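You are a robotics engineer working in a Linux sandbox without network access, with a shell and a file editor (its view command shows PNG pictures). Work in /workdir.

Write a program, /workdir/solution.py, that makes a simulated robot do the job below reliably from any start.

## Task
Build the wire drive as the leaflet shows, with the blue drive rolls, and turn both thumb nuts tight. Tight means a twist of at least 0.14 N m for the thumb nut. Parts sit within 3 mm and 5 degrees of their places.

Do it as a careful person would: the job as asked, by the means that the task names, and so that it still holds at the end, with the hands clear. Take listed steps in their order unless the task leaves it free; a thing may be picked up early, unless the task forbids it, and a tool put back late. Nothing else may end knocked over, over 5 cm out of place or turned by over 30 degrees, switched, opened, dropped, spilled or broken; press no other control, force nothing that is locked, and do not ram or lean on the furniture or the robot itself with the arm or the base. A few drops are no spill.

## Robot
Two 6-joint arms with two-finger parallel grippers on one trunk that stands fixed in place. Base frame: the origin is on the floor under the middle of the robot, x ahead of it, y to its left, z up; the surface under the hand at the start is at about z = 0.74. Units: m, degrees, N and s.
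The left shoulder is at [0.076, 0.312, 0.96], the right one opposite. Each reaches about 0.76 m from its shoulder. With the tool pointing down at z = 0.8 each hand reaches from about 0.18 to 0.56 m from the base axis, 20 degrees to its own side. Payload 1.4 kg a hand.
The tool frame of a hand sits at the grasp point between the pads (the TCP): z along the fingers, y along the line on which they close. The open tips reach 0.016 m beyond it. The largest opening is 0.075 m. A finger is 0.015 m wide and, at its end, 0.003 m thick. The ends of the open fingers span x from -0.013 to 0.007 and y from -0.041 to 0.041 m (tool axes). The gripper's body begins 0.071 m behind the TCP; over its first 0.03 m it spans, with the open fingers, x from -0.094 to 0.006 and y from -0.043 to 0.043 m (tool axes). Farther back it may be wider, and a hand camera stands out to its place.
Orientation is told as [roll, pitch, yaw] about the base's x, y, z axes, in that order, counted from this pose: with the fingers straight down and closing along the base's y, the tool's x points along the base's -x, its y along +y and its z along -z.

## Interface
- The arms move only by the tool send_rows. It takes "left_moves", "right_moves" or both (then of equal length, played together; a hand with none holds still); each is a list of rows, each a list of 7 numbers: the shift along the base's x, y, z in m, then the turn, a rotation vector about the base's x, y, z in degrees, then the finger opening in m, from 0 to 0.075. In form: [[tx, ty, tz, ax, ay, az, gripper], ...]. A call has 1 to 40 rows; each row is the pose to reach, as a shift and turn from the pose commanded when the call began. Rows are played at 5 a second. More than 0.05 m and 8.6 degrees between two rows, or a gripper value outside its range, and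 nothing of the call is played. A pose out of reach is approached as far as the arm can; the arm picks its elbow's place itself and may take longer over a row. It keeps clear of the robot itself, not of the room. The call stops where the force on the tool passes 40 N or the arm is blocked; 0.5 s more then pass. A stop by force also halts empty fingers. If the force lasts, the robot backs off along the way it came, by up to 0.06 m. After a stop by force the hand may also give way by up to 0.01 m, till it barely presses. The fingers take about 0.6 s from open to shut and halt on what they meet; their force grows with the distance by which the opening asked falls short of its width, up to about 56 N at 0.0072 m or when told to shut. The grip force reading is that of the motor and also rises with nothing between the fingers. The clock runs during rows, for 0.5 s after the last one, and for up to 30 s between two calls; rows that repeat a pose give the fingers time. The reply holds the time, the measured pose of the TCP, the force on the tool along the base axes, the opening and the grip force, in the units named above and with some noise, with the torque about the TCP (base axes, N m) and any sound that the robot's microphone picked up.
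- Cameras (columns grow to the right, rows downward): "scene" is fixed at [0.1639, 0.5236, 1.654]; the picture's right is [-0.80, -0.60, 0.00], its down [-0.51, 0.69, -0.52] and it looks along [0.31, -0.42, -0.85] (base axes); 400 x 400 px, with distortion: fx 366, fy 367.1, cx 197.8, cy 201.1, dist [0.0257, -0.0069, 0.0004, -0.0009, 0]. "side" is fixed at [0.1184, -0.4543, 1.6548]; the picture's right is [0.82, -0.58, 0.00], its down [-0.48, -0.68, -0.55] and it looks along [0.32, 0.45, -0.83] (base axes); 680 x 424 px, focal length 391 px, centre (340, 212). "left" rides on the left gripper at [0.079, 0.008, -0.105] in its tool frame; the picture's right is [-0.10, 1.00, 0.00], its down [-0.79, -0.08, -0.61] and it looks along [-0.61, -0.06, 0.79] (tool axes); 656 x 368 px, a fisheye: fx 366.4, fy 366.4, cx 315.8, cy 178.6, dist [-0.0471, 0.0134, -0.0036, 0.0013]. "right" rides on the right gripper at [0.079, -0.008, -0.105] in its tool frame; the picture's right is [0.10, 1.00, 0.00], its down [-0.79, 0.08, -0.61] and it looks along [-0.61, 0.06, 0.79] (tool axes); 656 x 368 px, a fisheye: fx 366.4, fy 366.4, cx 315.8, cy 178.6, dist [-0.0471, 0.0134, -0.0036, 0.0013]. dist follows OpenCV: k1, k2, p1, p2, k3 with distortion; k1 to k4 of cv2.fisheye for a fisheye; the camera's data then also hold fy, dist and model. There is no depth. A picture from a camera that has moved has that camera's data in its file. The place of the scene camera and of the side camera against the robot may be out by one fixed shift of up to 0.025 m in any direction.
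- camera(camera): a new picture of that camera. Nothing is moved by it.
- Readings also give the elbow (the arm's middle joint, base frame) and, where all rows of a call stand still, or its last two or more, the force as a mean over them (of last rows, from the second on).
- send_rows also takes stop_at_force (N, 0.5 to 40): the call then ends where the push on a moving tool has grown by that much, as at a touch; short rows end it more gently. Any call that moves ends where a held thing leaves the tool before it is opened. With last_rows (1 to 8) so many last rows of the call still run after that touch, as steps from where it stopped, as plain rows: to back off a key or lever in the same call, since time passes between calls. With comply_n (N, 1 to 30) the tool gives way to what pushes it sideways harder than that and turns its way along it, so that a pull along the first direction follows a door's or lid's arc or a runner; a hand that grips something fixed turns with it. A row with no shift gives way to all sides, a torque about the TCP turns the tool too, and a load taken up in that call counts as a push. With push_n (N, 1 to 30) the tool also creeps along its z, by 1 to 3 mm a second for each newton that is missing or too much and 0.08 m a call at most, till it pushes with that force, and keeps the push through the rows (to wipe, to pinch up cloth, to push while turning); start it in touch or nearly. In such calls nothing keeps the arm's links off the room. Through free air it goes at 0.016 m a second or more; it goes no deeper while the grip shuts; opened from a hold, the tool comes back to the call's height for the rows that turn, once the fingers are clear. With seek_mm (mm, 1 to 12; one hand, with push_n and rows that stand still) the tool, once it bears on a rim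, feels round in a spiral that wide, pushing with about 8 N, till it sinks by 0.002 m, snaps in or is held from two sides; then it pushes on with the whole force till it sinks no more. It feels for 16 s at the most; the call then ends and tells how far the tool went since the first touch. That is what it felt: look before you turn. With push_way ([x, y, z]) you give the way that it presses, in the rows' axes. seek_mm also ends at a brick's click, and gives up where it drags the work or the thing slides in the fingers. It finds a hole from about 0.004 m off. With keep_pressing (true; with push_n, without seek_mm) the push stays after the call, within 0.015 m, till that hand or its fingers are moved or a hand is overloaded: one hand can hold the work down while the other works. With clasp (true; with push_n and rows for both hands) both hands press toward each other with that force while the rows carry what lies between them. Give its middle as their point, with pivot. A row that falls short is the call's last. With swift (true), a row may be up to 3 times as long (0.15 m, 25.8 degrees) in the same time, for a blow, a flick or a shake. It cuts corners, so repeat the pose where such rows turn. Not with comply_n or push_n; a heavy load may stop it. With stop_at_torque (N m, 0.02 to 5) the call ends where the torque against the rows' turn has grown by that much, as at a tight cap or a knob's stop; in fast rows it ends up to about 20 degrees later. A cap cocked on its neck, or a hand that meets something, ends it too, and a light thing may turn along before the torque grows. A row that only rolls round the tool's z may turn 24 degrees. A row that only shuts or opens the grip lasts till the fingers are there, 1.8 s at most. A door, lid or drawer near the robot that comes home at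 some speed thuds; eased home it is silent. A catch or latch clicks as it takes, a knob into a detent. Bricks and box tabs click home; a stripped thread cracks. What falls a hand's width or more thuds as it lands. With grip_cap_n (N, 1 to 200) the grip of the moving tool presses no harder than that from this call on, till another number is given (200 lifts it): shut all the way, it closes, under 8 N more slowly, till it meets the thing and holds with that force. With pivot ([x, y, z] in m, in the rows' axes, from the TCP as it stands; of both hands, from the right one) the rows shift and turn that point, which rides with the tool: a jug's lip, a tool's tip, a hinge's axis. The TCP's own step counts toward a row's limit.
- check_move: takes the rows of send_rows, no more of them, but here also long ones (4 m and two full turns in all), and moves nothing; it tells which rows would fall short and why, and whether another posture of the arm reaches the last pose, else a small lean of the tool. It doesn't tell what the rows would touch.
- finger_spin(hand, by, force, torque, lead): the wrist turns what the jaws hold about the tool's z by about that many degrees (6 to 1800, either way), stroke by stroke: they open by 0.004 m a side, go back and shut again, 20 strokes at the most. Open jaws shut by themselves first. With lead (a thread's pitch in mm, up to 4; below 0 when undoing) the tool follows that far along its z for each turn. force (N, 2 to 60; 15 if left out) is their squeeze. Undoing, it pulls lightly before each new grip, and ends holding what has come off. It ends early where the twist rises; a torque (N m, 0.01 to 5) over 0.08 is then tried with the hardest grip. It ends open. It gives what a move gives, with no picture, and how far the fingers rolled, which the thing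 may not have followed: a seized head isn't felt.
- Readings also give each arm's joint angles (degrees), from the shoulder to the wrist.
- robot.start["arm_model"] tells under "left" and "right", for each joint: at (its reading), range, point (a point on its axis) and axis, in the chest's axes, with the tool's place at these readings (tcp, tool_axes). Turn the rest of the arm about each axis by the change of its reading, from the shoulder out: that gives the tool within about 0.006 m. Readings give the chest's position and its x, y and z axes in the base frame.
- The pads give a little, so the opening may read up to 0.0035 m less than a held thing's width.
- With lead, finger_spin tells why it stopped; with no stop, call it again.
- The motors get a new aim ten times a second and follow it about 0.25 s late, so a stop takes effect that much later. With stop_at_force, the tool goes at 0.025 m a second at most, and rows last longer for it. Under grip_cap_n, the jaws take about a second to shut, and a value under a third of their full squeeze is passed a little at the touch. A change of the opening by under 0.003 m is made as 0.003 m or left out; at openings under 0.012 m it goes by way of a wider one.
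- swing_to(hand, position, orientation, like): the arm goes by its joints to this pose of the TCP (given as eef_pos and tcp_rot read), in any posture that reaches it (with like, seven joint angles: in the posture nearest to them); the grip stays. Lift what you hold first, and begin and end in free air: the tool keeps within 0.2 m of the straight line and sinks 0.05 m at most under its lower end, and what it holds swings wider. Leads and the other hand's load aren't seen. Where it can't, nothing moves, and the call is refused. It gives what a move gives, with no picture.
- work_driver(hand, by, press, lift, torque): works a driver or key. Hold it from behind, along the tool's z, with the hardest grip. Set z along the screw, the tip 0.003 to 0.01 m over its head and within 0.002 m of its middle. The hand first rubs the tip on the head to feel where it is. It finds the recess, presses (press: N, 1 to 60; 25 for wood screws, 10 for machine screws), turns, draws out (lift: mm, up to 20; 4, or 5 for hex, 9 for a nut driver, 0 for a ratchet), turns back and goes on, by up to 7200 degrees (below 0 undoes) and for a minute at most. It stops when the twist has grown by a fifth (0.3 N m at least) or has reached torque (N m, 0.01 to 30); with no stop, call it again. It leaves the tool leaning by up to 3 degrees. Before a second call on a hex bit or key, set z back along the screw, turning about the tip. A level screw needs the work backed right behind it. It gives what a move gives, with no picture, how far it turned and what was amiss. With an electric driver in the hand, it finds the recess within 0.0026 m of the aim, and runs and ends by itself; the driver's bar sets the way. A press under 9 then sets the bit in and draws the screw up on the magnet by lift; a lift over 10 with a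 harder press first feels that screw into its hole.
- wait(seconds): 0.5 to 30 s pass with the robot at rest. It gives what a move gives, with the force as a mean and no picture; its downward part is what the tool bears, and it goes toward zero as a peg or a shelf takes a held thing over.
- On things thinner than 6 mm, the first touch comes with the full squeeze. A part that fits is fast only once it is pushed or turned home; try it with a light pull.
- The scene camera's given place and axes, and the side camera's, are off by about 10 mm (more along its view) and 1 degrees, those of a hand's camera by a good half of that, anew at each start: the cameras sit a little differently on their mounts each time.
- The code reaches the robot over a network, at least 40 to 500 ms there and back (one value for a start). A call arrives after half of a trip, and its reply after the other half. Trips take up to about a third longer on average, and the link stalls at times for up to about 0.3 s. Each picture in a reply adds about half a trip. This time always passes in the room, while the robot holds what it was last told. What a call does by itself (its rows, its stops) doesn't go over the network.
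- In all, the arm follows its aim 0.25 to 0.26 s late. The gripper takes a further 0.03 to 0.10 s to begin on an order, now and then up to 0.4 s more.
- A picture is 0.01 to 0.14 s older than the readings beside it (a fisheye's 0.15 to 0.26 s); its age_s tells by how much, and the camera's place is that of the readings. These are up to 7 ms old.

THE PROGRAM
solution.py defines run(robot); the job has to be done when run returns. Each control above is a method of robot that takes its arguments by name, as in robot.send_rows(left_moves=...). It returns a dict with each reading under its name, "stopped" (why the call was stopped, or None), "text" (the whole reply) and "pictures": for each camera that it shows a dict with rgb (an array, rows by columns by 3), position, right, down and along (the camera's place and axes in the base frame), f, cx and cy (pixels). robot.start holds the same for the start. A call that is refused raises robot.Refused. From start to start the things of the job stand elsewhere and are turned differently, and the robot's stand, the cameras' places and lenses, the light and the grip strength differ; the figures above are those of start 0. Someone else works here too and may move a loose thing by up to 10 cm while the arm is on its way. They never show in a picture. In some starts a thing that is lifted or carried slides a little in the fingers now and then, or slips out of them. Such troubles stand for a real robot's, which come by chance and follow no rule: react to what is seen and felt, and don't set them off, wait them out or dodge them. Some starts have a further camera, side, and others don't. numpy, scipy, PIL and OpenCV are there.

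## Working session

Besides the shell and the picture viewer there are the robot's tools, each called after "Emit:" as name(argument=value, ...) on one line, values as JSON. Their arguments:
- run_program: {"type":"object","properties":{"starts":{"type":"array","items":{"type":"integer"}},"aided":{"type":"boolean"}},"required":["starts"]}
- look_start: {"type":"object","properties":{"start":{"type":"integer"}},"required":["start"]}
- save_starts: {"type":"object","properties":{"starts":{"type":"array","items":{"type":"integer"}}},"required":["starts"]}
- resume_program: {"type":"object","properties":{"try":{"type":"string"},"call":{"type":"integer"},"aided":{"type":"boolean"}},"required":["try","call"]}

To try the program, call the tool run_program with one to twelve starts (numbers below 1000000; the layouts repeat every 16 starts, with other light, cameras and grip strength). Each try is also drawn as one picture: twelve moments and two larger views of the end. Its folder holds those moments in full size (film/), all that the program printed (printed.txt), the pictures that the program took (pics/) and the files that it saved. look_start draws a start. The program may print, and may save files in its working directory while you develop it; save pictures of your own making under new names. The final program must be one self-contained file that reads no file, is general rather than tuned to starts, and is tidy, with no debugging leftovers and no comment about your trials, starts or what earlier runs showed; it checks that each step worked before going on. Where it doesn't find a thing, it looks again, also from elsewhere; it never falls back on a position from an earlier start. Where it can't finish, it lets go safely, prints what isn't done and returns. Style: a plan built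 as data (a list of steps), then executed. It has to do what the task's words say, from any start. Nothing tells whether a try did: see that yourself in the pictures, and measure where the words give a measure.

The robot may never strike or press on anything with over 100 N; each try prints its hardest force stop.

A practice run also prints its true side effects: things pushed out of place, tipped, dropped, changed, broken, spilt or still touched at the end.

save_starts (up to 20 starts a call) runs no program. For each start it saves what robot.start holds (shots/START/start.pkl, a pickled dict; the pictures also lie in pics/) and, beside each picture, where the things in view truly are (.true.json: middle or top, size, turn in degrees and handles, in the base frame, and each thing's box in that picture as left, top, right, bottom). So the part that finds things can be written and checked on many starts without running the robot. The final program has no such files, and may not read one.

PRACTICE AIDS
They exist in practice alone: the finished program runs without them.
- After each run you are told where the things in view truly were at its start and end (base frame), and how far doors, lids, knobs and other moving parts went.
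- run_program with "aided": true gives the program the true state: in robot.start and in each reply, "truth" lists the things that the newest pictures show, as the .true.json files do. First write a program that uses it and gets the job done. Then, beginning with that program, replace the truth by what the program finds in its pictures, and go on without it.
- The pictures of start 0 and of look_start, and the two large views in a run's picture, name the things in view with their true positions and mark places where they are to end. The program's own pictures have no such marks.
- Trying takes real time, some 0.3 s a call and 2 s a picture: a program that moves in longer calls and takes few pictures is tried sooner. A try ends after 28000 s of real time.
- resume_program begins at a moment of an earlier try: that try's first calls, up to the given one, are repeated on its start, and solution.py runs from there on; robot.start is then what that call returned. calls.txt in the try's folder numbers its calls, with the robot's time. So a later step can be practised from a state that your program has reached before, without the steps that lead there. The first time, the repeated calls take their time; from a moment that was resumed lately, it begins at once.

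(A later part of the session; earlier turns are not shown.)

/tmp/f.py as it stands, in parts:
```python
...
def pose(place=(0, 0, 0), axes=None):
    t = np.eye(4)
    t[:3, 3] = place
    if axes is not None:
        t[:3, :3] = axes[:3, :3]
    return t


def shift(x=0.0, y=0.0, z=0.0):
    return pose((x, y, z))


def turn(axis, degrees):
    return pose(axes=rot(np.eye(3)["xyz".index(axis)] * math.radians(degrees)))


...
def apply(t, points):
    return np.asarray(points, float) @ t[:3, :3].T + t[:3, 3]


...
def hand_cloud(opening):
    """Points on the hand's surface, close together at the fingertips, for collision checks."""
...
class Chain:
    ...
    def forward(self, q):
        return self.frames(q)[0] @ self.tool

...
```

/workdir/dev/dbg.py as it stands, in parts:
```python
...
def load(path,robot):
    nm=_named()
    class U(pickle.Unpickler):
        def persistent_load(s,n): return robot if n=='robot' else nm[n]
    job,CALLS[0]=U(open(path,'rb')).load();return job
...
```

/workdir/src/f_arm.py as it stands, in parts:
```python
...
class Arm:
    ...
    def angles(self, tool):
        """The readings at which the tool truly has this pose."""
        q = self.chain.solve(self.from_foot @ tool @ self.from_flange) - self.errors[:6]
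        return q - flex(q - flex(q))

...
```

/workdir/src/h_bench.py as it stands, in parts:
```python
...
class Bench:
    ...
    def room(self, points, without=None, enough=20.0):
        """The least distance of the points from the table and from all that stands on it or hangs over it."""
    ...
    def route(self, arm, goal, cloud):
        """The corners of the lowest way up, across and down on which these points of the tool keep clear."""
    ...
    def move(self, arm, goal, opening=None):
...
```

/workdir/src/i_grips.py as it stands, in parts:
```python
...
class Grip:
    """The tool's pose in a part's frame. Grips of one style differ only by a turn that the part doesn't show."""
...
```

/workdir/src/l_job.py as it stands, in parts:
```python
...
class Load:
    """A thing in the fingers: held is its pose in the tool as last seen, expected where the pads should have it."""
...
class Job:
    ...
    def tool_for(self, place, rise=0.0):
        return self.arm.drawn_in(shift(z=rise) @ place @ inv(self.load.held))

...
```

```bash
cd /workdir; grep -E "STOCK|WAY|DONE|!!|Stopped|:|rest|INSPECT" runs/045_start109/out.txt | cut -c1-220 | head -100
```

```text
[86 152s] STOCK 21 views; plate [510.21  52.41 790.23] -89.45 leaflet [774.94  44.38 740.1 ] -85.86 bare 163 lost [] res [0.53 0.82 0.54 0.13 0.16 0.13]
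[86 152s] WAY small gear [355. 101.] left 0.22 tilt 16 closing 315 9.8 
[111 215s] INSPECT small gear 0.47 [ -0.23   0.21  -0.57  -0.49  -0.41 154.8 ]
[111 215s] DONE 0 fit small gear real 367 cpu 40
[111 215s] WAY left large gear [397. 270.] left 0.32 tilt 16 closing 0 10.2 
[133 265s] INSPECT left large gear 0.36 [-0.39 -0.43  0.74 -0.22  0.13 30.19]
[133 265s] DONE 1 fit left large gear real 481 cpu 46
[133 265s] WAY right large gear [489. 410.] left 0.44 tilt 16 closing 30 10.2 
[157 319s] INSPECT right large gear 0.35 [-0.29 -0.37  0.63  0.01  0.12 44.63]
[157 319s] DONE 2 fit right large gear real 600 cpu 52
[157 319s] WAY left blue roll [404. -82.] left 1.98 tilt 16 closing 315 2.0 
[181 372s] INSPECT left blue roll 0.65 [ 0.03 -0.24 -0.67  0.01 -0.6  75.02]
[181 372s] DONE 3 fit left blue roll real 714 cpu 60
[181 372s] WAY right blue roll [ 559. -303.] right 2.64 tilt 24 closing 0 2.0 
   !! 192 send_rows stopped in row 7 (right hand): the held thing left the tool; the commanded pose is now the measured one []
fit right blue roll: the right arm stopped short: stopped in row 7 (right hand): the held thing left the tool; the commanded pose is now the measured one
[200 414s] WAY right blue roll [ 553. -304.] right 2.63 tilt 24 closing 0 2.0 
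[227 481s] INSPECT right blue roll 0.69 [  0.23   0.32  -0.27   0.4   -0.24 165.19]
[227 481s] DONE 4 fit right blue roll real 933 cpu 72
[227 481s] WAY left thumb nut [ 348. -248.] right 2.52 tilt 32 closing 45 3.5 
[240 513s] rest 0.8 0.0 0.1
[250 538s] DONE 5 start left thumb nut real 1012 cpu 79
[255 550s] INSPECT left thumb nut 0.47 [-0.12 -0.22  8.55 -0.34  0.24  0.  ]
   !! 298 send_rows stopped in row 5 (left hand): the torque grew by the amount asked; the commanded pose is now the measured one []
[312 688s] INSPECT left thumb nut 0.55 [ 0.05 -0.14  1.02 -0.47  0.16 -0.  ]
[312 688s] DONE 6 tighten left thumb nut real 1262 cpu 80
[312 688s] WAY right thumb nut [ 632. -134.] right 2.32 tilt 32 closing 15 3.5 
[335 745s] DONE 7 start right thumb nut real 1356 cpu 85
[340 756s] INSPECT right thumb nut 0.49 [-0.28 -0.04  8.52 -0.37  0.21 -0.  ]
   !! 365 send_rows stopped in row 13 (left hand): the torque grew by the amount asked; the commanded pose is now the measured one []
   !! 383 send_rows stopped in row 8 (left hand): the torque grew by the amount asked; the commanded pose is now the measured one []
[399 899s] INSPECT right thumb nut 0.54 [-0.13 -0.11  1.09 -0.23 -0.04  0.  ]
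[399 899s] DONE 8 tighten right thumb nut real 1649 cpu 86
[399 899s] WAY middle guide [424. 147.] left 3.22 tilt 28 closing 270 20.0 RELAY [390.  31.] lean 0>0
   !! 407 send_rows stopped in row 21 (left hand): the held thing left the tool; the commanded pose is now the measured one []
fit middle guide: the left arm stopped short: stopped in row 21 (left hand): the held thing left the tool; the commanded pose is now the measured one
[420 946s] WAY middle guide [395.  74.] left 5.65 tilt -42 closing 90 13.799999999999997 RELAY [310. 111.] lean 90>3
[456 1026s] WAY middle guide [320. 116.] left 3.05 tilt 8 closing 270 20.0 RELAY [389. 191.] lean 0>0
[473 1069s] WAY middle guide [388. 191.] left 2.81 tilt 24 closing 0 20.0 
[497 1122s] INSPECT middle guide 0.69 [-0.25  0.14  0.56  0.41 -0.69  0.04]
[497 1122s] DONE 9 fit middle guide real 1982 cpu 107
[497 1122s] WAY inlet guide [485. 306.] left 3.82 tilt 16 closing 0 20.0 
[521 1170s] INSPECT inlet guide 0.61 [-0.54 -0.12  0.91 -0.27 -1.11 -1.22]
[521 1170s] DONE 10 fit inlet guide real 2080 cpu 112
[521 1170s] WAY left pressure arm [625. 379.] left 0.88 tilt 24 closing 90 30.0 
[546 1230s] INSPECT left pressure arm 0.55 [ 0.14 -0.03  0.06 -0.31 -0.24  0.17]
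[546 1230s] DONE 11 fit left pressure arm real 2206 cpu 121
[546 1230s] WAY right pressure arm [642. 258.] left 1.68 tilt 32 closing 90 30.0 
[569 1284s] INSPECT right pressure arm 0.51 [ 0.19  0.19 -0.2  -0.05  0.02 -0.22]
[569 1284s] DONE 12 fit right pressure arm real 2308 cpu 130
[569 1284s] WAY left tensioner [556. -66.] right 4.09 tilt 32 closing 135 11.0 RELAY [409. -72.] lean 0>0
   !! 584 send_rows stopped in row 9 (right hand): the held thing left the tool; the commanded pose is now the measured one []
fit left tensioner: the right arm stopped short: stopped in row 9 (right hand): the held thing left the tool; the commanded pose is now the measured one
[596 1352s] WAY left tensioner [ 738. -212.] right 6.06 tilt 52 closing 105 11.0 RELAY [364. -86.] lean 0>0
[614 1400s] WAY left tensioner [359. -88.] left 4.07 tilt 24 closing 90 15.7 
[639 1467s] INSPECT left tensioner 0.46 [-0.14 -0.32  0.39  0.29 -0.2   0.3 ]
[639 1467s] DONE 13 fit left tensioner real 2622 cpu 171
[639 1467s] WAY right tensioner [522. -55.] right 10.47 tilt -54 closing 180 11.100000000000001 RELAY [ 365. -169.] lean 90>15
   !! 650 send_rows stopped in row 18 (right hand): the held thing left the tool; the commanded pose is now the measured one ['heard: thud']
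fit right tensioner: the right arm stopped short: stopped in row 18 (right hand): the held thing left the tool; the commanded pose is now the measured one
[668 1536s] WAY right tensioner [418. -87.] right 10.14 tilt -54 closing 180 11.100000000000001 RELAY [ 326. -204.] lean 90>15
fit right tensioner: the fingers did not get the tensioner
[692 1590s] WAY right tensioner [429. -76.] left 9.60 tilt 74 closing 0 16.1 RELAY [ 410. -106.] lean 90>18
[718 1656s] WAY right tensioner [ 412. -108.] right 2.94 tilt 28 closing 90 15.7 
[740 1710s] INSPECT right tensioner 0.55 [ 0.18 -0.57  0.4   0.25 -0.47 -0.13]
[740 1710s] DONE 14 fit right tensioner real 2949 cpu 206
```

```bash
cd /workdir; grep -E "STOCK|WAY|DONE|!!|Stopped|:|rest|INSPECT" runs/045_start103/out.txt | cut -c1-220 | head -100
```

```text
[78 144s] STOCK 19 views; plate [498.56  43.1  790.54] -90.68 leaflet [752.86 157.68 739.96] -100.26 bare 161 lost [] res [0.73 0.81 0.65 0.14 0.1  0.14]
[78 144s] WAY small gear [334. 101.] left 0.26 tilt 16 closing 330 9.8 
[101 206s] INSPECT small gear 0.39 [  0.21  -0.16  -0.47  -0.57  -0.4  132.17]
[101 206s] DONE 0 fit small gear real 344 cpu 35
[101 206s] WAY left large gear [460. 370.] left 0.33 tilt 16 closing 15 10.2 
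[123 259s] INSPECT left large gear 0.30 [-0.25 -0.28  0.63 -0.5   0.6  14.26]
[123 259s] DONE 1 fit left large gear real 460 cpu 43
[123 259s] WAY right large gear [370. 210.] left 0.52 tilt 16 closing 345 10.2 
[135 286s] rest 0.1 1.0 0.1 0.1
[147 312s] INSPECT right large gear 0.33 [-0.08 -0.14  0.46  0.25 -0.56 64.12]
[147 312s] DONE 2 fit right large gear real 581 cpu 49
[147 312s] WAY left blue roll [ 371. -135.] left 2.33 tilt 16 closing 300 2.0 
[176 387s] INSPECT left blue roll 0.67 [ 0.24 -0.38 -0.93 -0.27 -0.73 90.06]
[176 387s] DONE 3 fit left blue roll real 745 cpu 59
[176 387s] WAY right blue roll [ 525. -350.] right 2.18 tilt 16 closing 0 2.0 
[199 442s] INSPECT right blue roll 0.72 [  0.05  -0.72  -0.54   0.21  -1.04 166.19]
[199 442s] DONE 4 fit right blue roll real 861 cpu 64
[199 442s] WAY left thumb nut [ 510. -201.] right 1.79 tilt 28 closing 15 3.5 
[221 499s] DONE 5 start left thumb nut real 960 cpu 72
[226 510s] INSPECT left thumb nut 0.42 [-0.11 -0.27  8.58 -0.23  0.13  0.  ]
   !! 269 send_rows stopped in row 5 (left hand): the torque grew by the amount asked; the commanded pose is now the measured one []
[286 656s] INSPECT left thumb nut 0.51 [-0.07 -0.49  1.43 -0.35  0.01  0.  ]
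[286 656s] DONE 6 tighten left thumb nut real 1211 cpu 74
[286 656s] WAY right thumb nut [ 329. -286.] right 1.32 tilt 16 closing 0 3.5 
[309 713s] DONE 7 start right thumb nut real 1312 cpu 78
[313 718s] INSPECT right thumb nut 0.45 [ 0.19 -0.36  8.58 -0.24 -0.03 -0.  ]
   !! 356 send_rows stopped in row 11 (right hand): the torque grew by the amount asked; the commanded pose is now the measured one []
[379 880s] INSPECT right thumb nut 0.48 [ 0.17 -0.44  1.39 -0.16 -0.25 -0.  ]
[379 880s] DONE 8 tighten right thumb nut real 1611 cpu 80
[379 880s] WAY middle guide [524. 192.] left 2.94 tilt 16 closing 270 20.0 RELAY [420. 184.] lean 0>0
[398 927s] WAY middle guide [417. 185.] left 2.90 tilt 24 closing 0 20.0 
   !! 408 send_rows stopped in row 13 (left hand): the held thing left the tool; the commanded pose is now the measured one ['heard: thud']
fit middle guide: the left arm stopped short: stopped in row 13 (left hand): the held thing left the tool; the commanded pose is now the measured one
[420 972s] WAY middle guide [424. 180.] left 2.83 tilt 24 closing 0 20.0 
[444 1024s] INSPECT middle guide 0.56 [-0.06  0.21  0.43 -0.34 -0.4   0.15]
[444 1024s] DONE 9 fit middle guide real 1828 cpu 93
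[444 1024s] WAY inlet guide [418. 272.] left 3.89 tilt 16 closing 0 20.0 
[466 1071s] INSPECT inlet guide 0.56 [-0.2   0.13  1.04  0.04 -0.68 -0.7 ]
[466 1071s] DONE 10 fit inlet guide real 1903 cpu 96
[466 1071s] WAY left pressure arm [650. 394.] left 1.76 tilt 32 closing 90 30.0 
[489 1126s] INSPECT left pressure arm 0.53 [ 0.06  0.18  0.06  0.06 -0.35  0.44]
[489 1126s] DONE 11 fit left pressure arm real 2013 cpu 102
fit right pressure arm: no arm can bring the right pressure arm
[497 1139s] WAY right pressure arm [670. 194.] left 7.64 tilt 40 closing 90 33.5 
[522 1197s] INSPECT right pressure arm 0.51 [ 0.2   0.02 -0.08 -0.27  0.04 -0.3 ]
[522 1197s] DONE 12 fit right pressure arm real 2153 cpu 114
[522 1197s] WAY left tensioner [ 612. -139.] right 4.11 tilt 28 closing 105 11.0 RELAY [349. -95.] lean 1>0
[539 1249s] WAY left tensioner [349. -97.] left 4.16 tilt 24 closing 90 15.7 
[562 1309s] INSPECT left tensioner 0.49 [ 0.02 -0.26  0.45  0.09 -0.01  0.19]
[562 1309s] DONE 13 fit left tensioner real 2361 cpu 139
[562 1309s] WAY right tensioner [ 661. -254.] right 3.88 tilt 28 closing 90 15.7 
[567 1326s] rest 4.2 0.3 0.2
   !! 569 send_rows stopped in row 17 (right hand): the force on the tool passed its limit at 40 N (the readings are from after the stop); the commanded pose is now the measured one ['stops so far: 1, the hardest at 40 N
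fit right tensioner: the right arm stopped short: stopped in row 17 (right hand): the force on the tool passed its limit at 40 N (the readings are from after the stop); the commanded pose is now the measured one
[569 1330s] WAY right tensioner [ 672. -250.] right 2.80 tilt 32 closing 120 11.0 RELAY [ 391. -105.] lean 0>0
[573 1342s] rest 4.8 0.2 0.1
[588 1374s] WAY right tensioner [ 389. -107.] right 2.55 tilt 24 closing 90 15.7 
[614 1434s] INSPECT right tensioner 0.54 [ 0.3  -0.49  0.62  0.09 -0.35  0.16]
[614 1434s] DONE 14 fit right tensioner real 2575 cpu 158
```

```bash
cd /workdir; for r in runs/039_*; do echo $r $(grep DONE $r/out.txt | tail -1); done; ls -la --time-style=full-iso runs/039_*/film.png runs/039_*/calls.txt; awk '/^\[497/,/^\[573/' runs/045_start103/out.txt | cut -c1-230 | grep -v settled
```

```text
runs/039_start100 [505 1347s] DONE 14 fit right tensioner real 2227 cpu 146
runs/039_start101 [457 1181s] DONE 14 fit right tensioner real 1972 cpu 133
runs/039_start102 [468 1278s] DONE 14 fit right tensioner real 2097 cpu 144
runs/039_start103 [404 1008s] DONE 11 fit left pressure arm real 1680 cpu 97
runs/039_start104 [426 1074s] DONE 14 fit right tensioner real 1833 cpu 118
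runs/039_start109 [137 321s] DONE 3 fit left blue roll real 525 cpu 53
-rw-r--r-- 1 agent agent   10674 1970-01-01 00:00:00.000000000 +0000 runs/039_start100/calls.txt
-rw-r--r-- 1 agent agent 1142937 1970-01-01 00:00:00.000000000 +0000 runs/039_start100/film.png
-rw-r--r-- 1 agent agent    9628 1970-01-01 00:00:00.000000000 +0000 runs/039_start101/calls.txt
-rw-r--r-- 1 agent agent 1129244 1970-01-01 00:00:00.000000000 +0000 runs/039_start101/film.png
-rw-r--r-- 1 agent agent    9865 1970-01-01 00:00:00.000000000 +0000 runs/039_start102/calls.txt
-rw-r--r-- 1 agent agent 1095083 1970-01-01 00:00:00.000000000 +0000 runs/039_start102/film.png
-rw-r--r-- 1 agent agent    8456 1970-01-01 00:00:00.000000000 +0000 runs/039_start103/calls.txt
-rw-r--r-- 1 agent agent 1091880 1970-01-01 00:00:00.000000000 +0000 runs/039_start103/film.png
-rw-r--r-- 1 agent agent    8925 1970-01-01 00:00:00.000000000 +0000 runs/039_start104/calls.txt
-rw-r--r-- 1 agent agent 1201962 1970-01-01 00:00:00.000000000 +0000 runs/039_start104/film.png
-rw-r--r-- 1 agent agent    3248 1970-01-01 00:00:00.000000000 +0000 runs/039_start109/calls.txt
-rw-r--r-- 1 agent agent 1141191 1970-01-01 00:00:00.000000000 +0000 runs/039_start109/film.png
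[497 1139s] found right pressure arm 0.47 [669.55 193.6  739.3 ] -78.38 0.34
[497 1139s] WAY right pressure arm [670. 194.] left 7.64 tilt 40 closing 90 33.5 
[501 1146s] spot right pressure arm 30 0.49 [ 4.18  2.22  0.38  0.49 -0.3  -0.61]
[503 1151s] spot right pressure arm 16 0.51 [-1.56  0.52  0.26 -0.05  0.17  0.14]
[503 1151s] at grasp [-0.72 -2.02 -1.84]
[505 1155s] spot right pressure arm 16 0.49 [ 0.29 -0.32  0.11 -0.14  0.1  -0.01]
[505 1155s] at grasp [-0.71 -0.24  0.81]
[506 1156s] closed 23.20 23.70
[510 1164s] sight 0.22 [-0.03  3.98 -1.82  2.28 -0.3   0.3 ] slid 0.52 SLID [-0.22  6.11 -0.53  8.54  0.07  0.23] plate [-0.39  0.28  0.64] 
[512 1169s] sight 0.51 [-0.03  0.09 -0.01  0.03  0.04  0.01] slid 0.51 plate [-1.17  1.58  0.6 ] 
[513 1174s] felt from [-3.83  0.61 30.72]
[514 1182s] felt to 0.00 28.90 [-0.32 -2.25 12.38]
[515 1182s] sight 0.54 [-0.71  0.32  0.93  0.85  1.06  0.1 ] slid 0.54 plate [-0.21  0.39  0.33] 
[515 1182s] height 13.68 [ 0.12 -0.08 13.63]
[516 1188s] lower [ 0.28  1.   -0.24  0.41 -0.14  0.15]
[517 1190s] lower [-0.4   1.27 -0.08  0.37  0.08  0.38]
[518 1190s] locate 0.41 0.44 898.72 [-0.74  0.94  0.74 -0.98  0.33  0.03]
[518 1190s] sight 0.50 [ 0.16 -0.19 -0.03 -0.25 -0.18  0.1 ] slid 0.50 plate [-0.66  1.09  0.41] 
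[518 1190s] height 0.15 [ 0.34 -0.36 -0.  ]
[522 1197s] INSPECT right pressure arm 0.51 [ 0.2   0.02 -0.08 -0.27  0.04 -0.3 ]
[522 1197s] DONE 12 fit right pressure arm real 2153 cpu 114
[522 1197s] WAY left tensioner [ 612. -139.] right 4.11 tilt 28 closing 105 11.0 RELAY [349. -95.] lean 1>0
[527 1222s] confirm tensioner 1.00 0.64 [2. 4.]
[527 1222s] confirm tensioner 0.98 0.58 [4. 2.]
[527 1222s] spot tensioner 30 0.60 [-0.19 -2.57  3.16  0.26  0.25 -0.1 ]
[529 1227s] spot tensioner 16 0.60 [ 2.13  0.77  0.46 -0.22 -0.03 -0.36]
[529 1227s] at grasp [ 1.46 -0.26 -1.41]
[530 1228s] closed 15.80 16.20
[534 1237s] sight 0.68 [ 0.12 -0.43  0.84 -0.32  0.    0.09] slid 0.68 plate [ 1.18  0.1  -1.36] 
[536 1244s] lower [ 2.18 -0.23  0.22  0.09 -0.41 -0.07]
[539 1249s] WAY left tensioner [349. -97.] left 4.16 tilt 24 closing 90 15.7 
[544 1267s] confirm tensioner 1.00 0.64 [2. 2.]
[544 1267s] spot tensioner 30 0.51 [-1.89 -0.39  1.29  0.11  0.34  0.29]
[546 1272s] spot tensioner 16 0.45 [-0.3   0.26  0.2  -0.12 -0.01  0.27]
[546 1272s] at grasp [ 0.74 -0.25  0.  ]
[547 1273s] closed 16.00 16.20
[551 1282s] sight 0.46 [-0.26  0.39 -0.29 -0.36  0.24 -0.3 ] slid 0.46 plate [-2.1   1.55 -0.46] 
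[553 1286s] sight 0.47 [ 0.03  0.03 -0.07 -0.02 -0.06  0.01] slid 0.47 plate [-2.22  1.52 -0.31] 
[554 1290s] felt from [-3.28  0.34 23.7 ]
[555 1298s] felt to 0.00 21.00 [-1.46 -1.78 16.15]
[556 1298s] sight 0.38 [-0.01 -0.47  0.21 -0.17 -0.05  0.02] slid 0.39 plate [-1.23  0.92 -0.45] 
[556 1298s] height 15.24 [-2.08 -0.05 16.36]
[557 1303s] lower [ 0.09 -1.4   1.13 -0.2  -0.12  0.07]
[558 1303s] sight 0.36 [ 0.13  0.1   0.03 -0.2  -0.13  0.17] slid 0.39 plate [-1.11  1.21 -0.57] 
[558 1303s] height 0.58 [-1.57 -0.08  1.41]
[562 1309s] INSPECT left tensioner 0.49 [ 0.02 -0.26  0.45  0.09 -0.01  0.19]
[562 1309s] DONE 13 fit left tensioner real 2361 cpu 139
[562 1309s] WAY right tensioner [ 661. -254.] right 3.88 tilt 28 closing 90 15.7 
[567 1326s] rest 4.2 0.3 0.2
[568 1326s] confirm tensioner 0.98 0.35 [14.  2.]
[568 1326s] spot tensioner 30 0.56 [-8.44  8.08  1.99  0.86  1.17 -0.31]
   !! 569 send_rows stopped in row 17 (right hand): the force on the tool passed its limit at 40 N (the readings are from after the stop); the commanded pose is now the measured one ['stops so far: 1, the hardest at 40 N']
fit right tensioner: the right arm stopped short: stopped in row 17 (right hand): the force on the tool passed its limit at 40 N (the readings are from after the stop); the commanded pose is now the measured one
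[569 1330s] WAY right tensioner [ 672. -250.] right 2.80 tilt 32 closing 120 11.0 RELAY [ 391. -105.] lean 0>0
[573 1342s] rest 4.8 0.2 0.1
```

View /workdir/runs/045_start103/film.png

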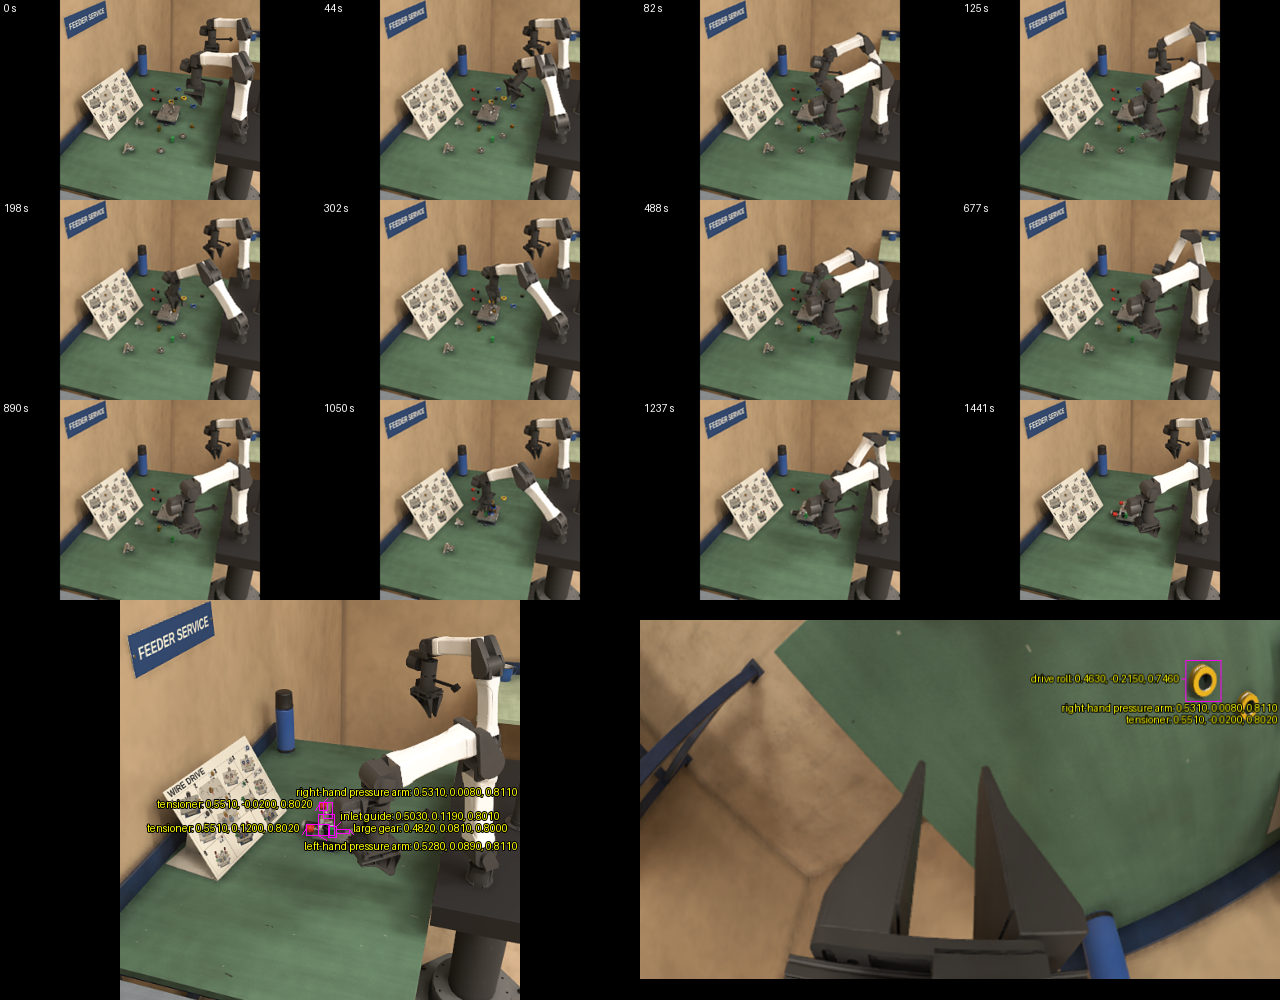

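```bash
cd /workdir; cat dev/snap.py; ls runs/045_start103/s4[89]* runs/045_start103/s5* runs/045_start103/s6* | xargs -n1 basename | tr '\n' ' '; python3 - <<'E'
import cv2,numpy as np
fs=['s489_check','s503_spot','s518_sight','s522_check','s551_sight','s553_sight','s562_check','s614_check']
import glob
ims=[]
for f in fs:
    g=glob.glob('/workdir/runs/045_start103/%s*'%f)
    if g:
        im=cv2.imread(g[0]);im=cv2.resize(im,(984,552));cv2.putText(im,f,(10,30),0,1,(0,255,255),2);ims.append(im)
while len(ims)%2: ims.append(ims[0]*0)
cv2.imwrite('/workdir/v/a.png',np.vstack([np.hstack(ims[i:i+2]) for i in range(0,len(ims),2)]))
E
```

```text
import cv2,glob,sys,numpy as np
run,lo,hi=sys.argv[1],int(sys.argv[2]),int(sys.argv[3]);sc=float(sys.argv[4]) if len(sys.argv)>4 else 0.6
fs=[f for f in sorted(glob.glob(f'/workdir/runs/{run}/s*.jpg')) if lo<=int(f.split('/')[-1][1:].split('_')[0])<=hi]
ims=[]
for f in fs:
    i=cv2.resize(cv2.imread(f),None,fx=sc,fy=sc,interpolation=cv2.INTER_AREA);cv2.putText(i,f.split('/')[-1],(4,16),0,0.55,(255,255,255),2);ims.append(i)
c=max(1,int(1950//ims[0].shape[1]))
while len(ims)%c: ims.append(np.zeros_like(ims[0]))
cv2.imwrite('/workdir/v/a.png',np.vstack([np.hstack(ims[i:i+c]) for i in range(0,len(ims),c)]));print(len(fs))
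s482_sight.jpg s485_sight.jpg s489_check.jpg s501_spot.jpg s503_spot.jpg s505_spot.jpg s510_sight.jpg s512_sight.jpg s515_sight.jpg s518_sight.jpg s522_check.jpg s527_spot.jpg s529_spot.jpg s534_sight.jpg s544_spot.jpg s546_spot.jpg s551_sight.jpg s553_sight.jpg s556_sight.jpg s558_sight.jpg s562_check.jpg s568_spot.jpg s574_spot.jpg s576_spot.jpg s578_spot.jpg s583_sight.jpg s592_spot.jpg s594_spot.jpg s596_spot.jpg s598_spot.jpg s603_sight.jpg s605_sight.jpg s608_sight.jpg s610_sight.jpg s614_check.jpg 
```

View /workdir/v/a.png

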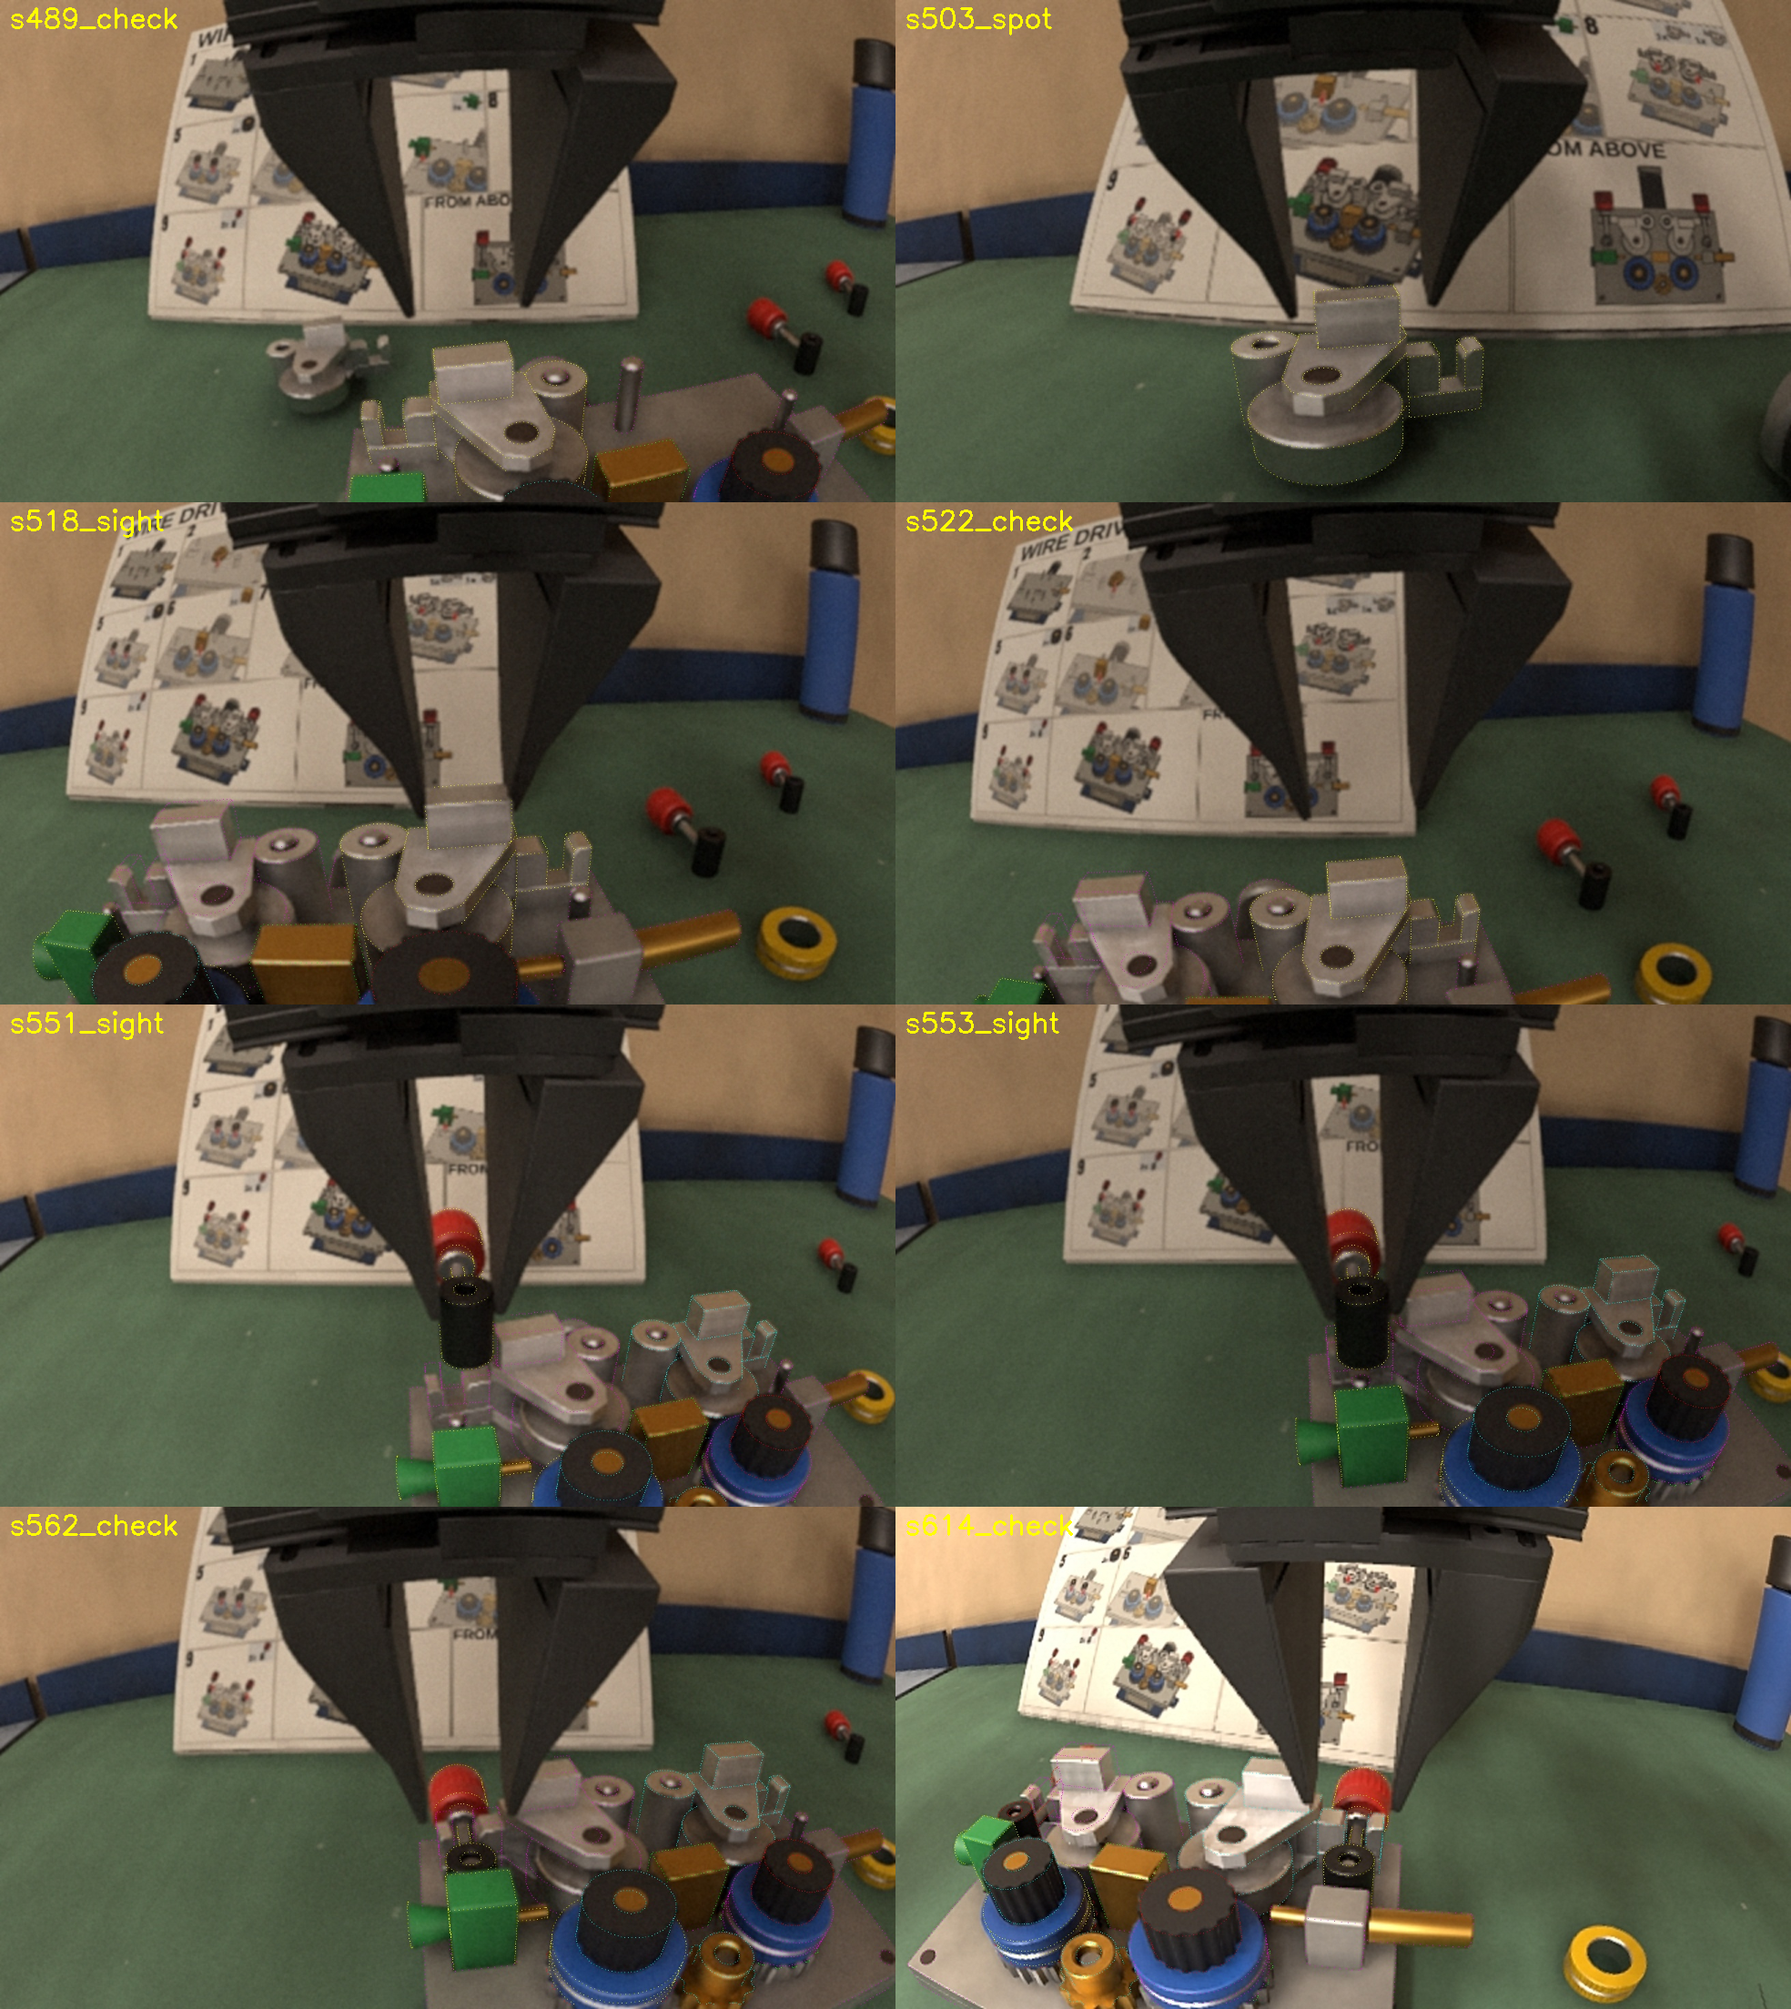

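```bash
cd /workdir; python3 - <<'E'
import cv2,numpy as np
fs=['s501_spot','s510_sight','s512_sight','s515_sight']
import glob
ims=[]
for f in fs:
    g=glob.glob('/workdir/runs/045_start103/%s*'%f)
    if g:
        im=cv2.imread(g[0]);im=cv2.resize(im,(984,552));cv2.putText(im,f,(10,30),0,1,(0,255,255),2);ims.append(im)
while len(ims)%2: ims.append(ims[0]*0)
cv2.imwrite('/workdir/v/a.png',np.vstack([np.hstack(ims[i:i+2]) for i in range(0,len(ims),2)]))
E
sed -n '489,512p' runs/045_start103/calls.txt; awk '/^\[489/,/^\[501/' runs/045_start103/out.txt | cut -c1-200; ls runs/045_start103/pics | tail -60 | head -40; ls runs/045_start103/film
```

```text
489 1126.1 s camera
490 1131.2 s send_rows
491 1132.2 s wait
492 1133.7 s wait
493 1133.8 s camera
494 1136.0 s send_rows
495 1137.2 s wait
496 1138.6 s wait
497 1138.7 s camera
498 1143.5 s send_rows
499 1144.6 s wait
500 1146.0 s wait
501 1146.1 s camera
502 1151.1 s send_rows
503 1151.2 s camera
504 1154.7 s send_rows
505 1154.8 s camera
506 1156.0 s send_rows
507 1161.8 s send_rows
508 1162.9 s wait
509 1164.2 s wait
510 1164.4 s camera
511 1169.2 s send_rows
512 1169.3 s camera
[489 1126s] INSPECT left pressure arm 0.53 [ 0.06  0.18  0.06  0.06 -0.35  0.44]
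[489 1126s] DONE 11 fit left pressure arm real 2013 cpu 102
fit right pressure arm: no arm can bring the right pressure arm
[497 1139s] found right pressure arm 0.47 [669.55 193.6  739.3 ] -78.38 0.34
[497 1139s] WAY right pressure arm [670. 194.] left 7.64 tilt 40 closing 90 33.5 
[501 1146s] spot right pressure arm 30 0.49 [ 4.18  2.22  0.38  0.49 -0.3  -0.61]
558_left.json
558_left.png
563_left.json
563_left.png
565_left.json
565_left.png
569_left.json
569_left.png
572_left.json
572_left.png
576_left.json
576_left.png
581_right.json
581_right.png
583_right.json
583_right.png
589_right.json
589_right.png
599_left.json
599_left.png
601_left.json
601_left.png
606_left.json
606_left.png
608_left.json
608_left.png
611_left.json
611_left.png
614_left.json
614_left.png
618_left.json
618_left.png
624_right.json
624_right.png
630_right.json
630_right.png
632_right.json
632_right.png
634_right.json
634_right.png
00_0s.png
01_44s.png
02_82s.png
03_125s.png
04_198s.png
05_302s.png
06_488s.png
07_677s.png
08_890s.png
09_1050s.png
10_1237s.png
11_1441s.png
```

View /workdir/v/a.png

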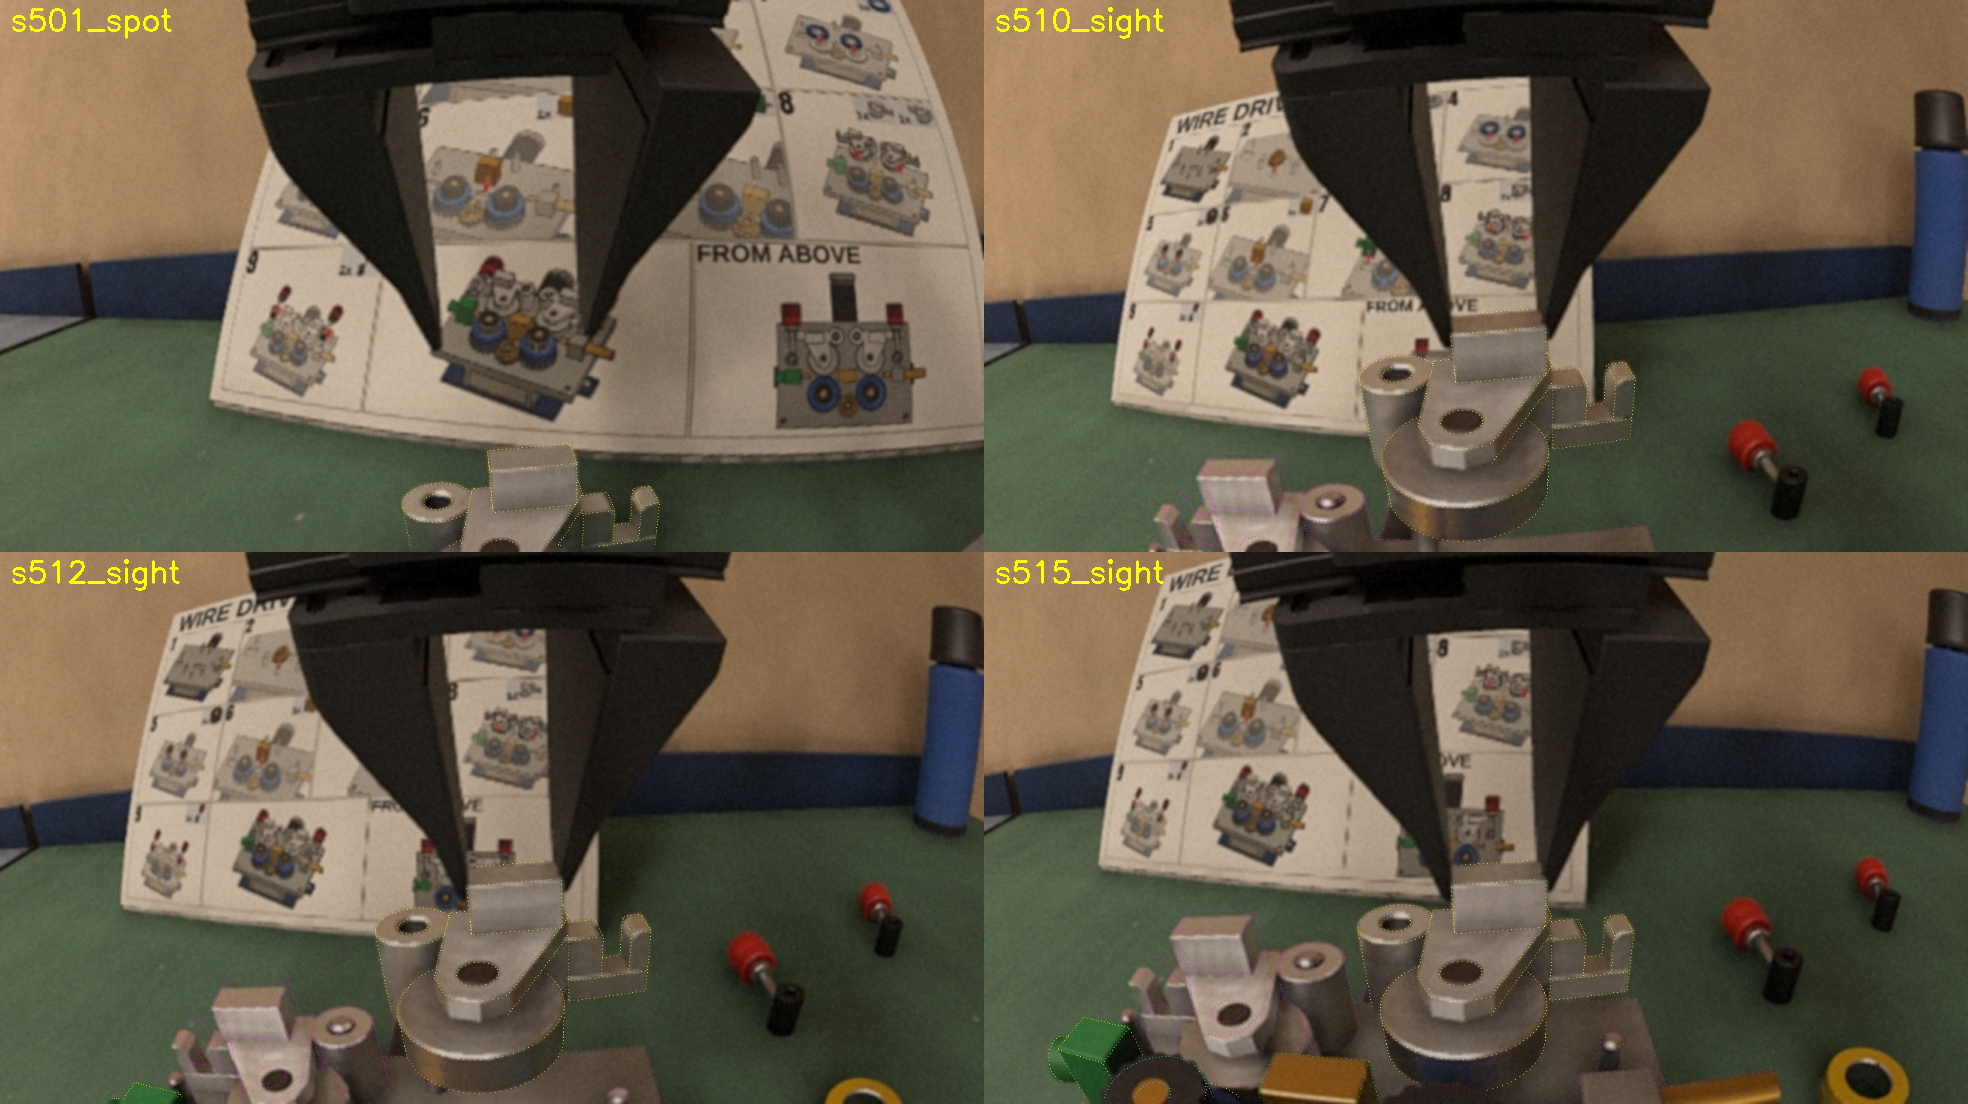

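```bash
cd /workdir/dev; cat > t_r1.py <<'E'
from dbg import *
L.LOG=lambda *a:None
J=load('/workdir/runs/045_start103/ck_11.pkl',None);B=J.bench
th=[t for t in B.loose if t.kind is RIGHT_ARM][0]
th.place=pose((669.55,193.6,739.3),turn('z',-78.38))@shift(2.9,2.4,0.6)
arm=B.arms[0];g=Grip(RIGHT_ARM,90,40,33.5)
tool=th.place@g.tool
print(arm.angles(tool),tool[:3,3])
arm.command=arm.read=arm.chain.forward(arm.angles(tool));arm.lead=np.zeros(6);arm.opening=23
arm.load=Load(th,g,inv(tool)@th.place);B.loose.remove(th);J.arm=arm
st=PLAN[12];goal=J.tool_for(B.plate@st.seat@turn('z',st.swing),st.entry+16)
cloud=np.vstack([hand_cloud(23),apply(arm.load.held,RIGHT_ARM.shape.skin[::3])])
for c in B.route(arm,goal,cloud): print('corner',c[:3,3],apply(c,cloud)[:,2].min(),arm.angles(c))
def follow(tools,shakes=(),opening=None):
    for t in tools: print(t[:3,3].round(),arm.angles(t).round(),round(B.room(apply(t,cloud),None,40),1),round(apply(t,cloud)[:,2].min()))
arm.follow=follow
B.move(arm,goal)
E
python3 t_r1.py
```

```text
[ 15.65  75.29  33.8   36.11 108.85  20.7 ] [669.1  162.27 791.92]
corner [653.54 165.65 908.03] 856.0 [ 15.64  70.85  16.07  58.3  108.84  20.7 ]
corner [537.56   0.25 908.02] 856.0 [ 36.2   51.15  53.02  45.26 116.22  32.47]
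[669. 162. 795.] [ 16.  75.  34.  36. 109.  21.] 4.0 743
[668. 162. 803.] [ 16.  74.  34.  37. 109.  21.] 4.1 751
[666. 163. 818.] [ 16.  72.  34.  39. 109.  21.] 13.3 766
[664. 163. 839.] [ 16.  71.  33.  42. 109.  21.] 17.4 787
[661. 164. 861.] [ 16.  69.  30.  46. 109.  21.] 35.2 809
[658. 164. 880.] [ 16.  69.  27.  50. 109.  21.] 40 828
[656. 165. 894.] [ 16.  69.  22.  54. 109.  21.] 40 842
[655. 165. 903.] [ 16.  70.  18.  57. 109.  21.] 40 851
[653. 164. 907.] [ 16.  70.  17.  58. 109.  21.] 40 855
[652. 161. 908.] [ 16.  69.  19.  57. 109.  21.] 40 856
[647. 154. 909.] [ 17.  67.  25.  54. 109.  21.] 40 857
[639. 142. 909.] [ 18.  63.  31.  51. 110.  22.] 40 857
[628. 127. 908.] [ 20.  60.  37.  49. 110.  23.] 40 856
[616. 110. 908.] [ 22.  57.  42.  47. 111.  24.] 32.0 856
[603.  92. 908.] [ 24.  55.  46.  46. 112.  26.] 24.4 856
[590.  73. 908.] [ 27.  54.  49.  45. 113.  27.] 23.7 856
[577.  55. 908.] [ 29.  53.  51.  45. 114.  28.] 23.6 856
[564.  37. 908.] [ 31.  52.  52.  45. 114.  30.] 23.5 856
[552.  20. 908.] [ 34.  51.  53.  45. 115.  31.] 23.5 856
[543.   8. 908.] [ 35.  51.  53.  45. 116.  32.] 25.4 856
[539.   2. 906.] [ 36.  51.  53.  45. 116.  32.] 31.4 854
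[538.   0. 901.] [ 36.  51.  54.  44. 116.  32.] 29.8 849
[538.   0. 894.] [ 36.  51.  56.  42. 116.  32.] 23.0 842
[538.   0. 890.] [ 36.  51.  57.  41. 116.  33.] 18.4 838
[538.   0. 888.] [ 36.  51.  57.  41. 116.  33.] 16.2 836
[538.   0. 888.] [ 36.  51.  57.  41. 116.  33.] 16.2 836
```

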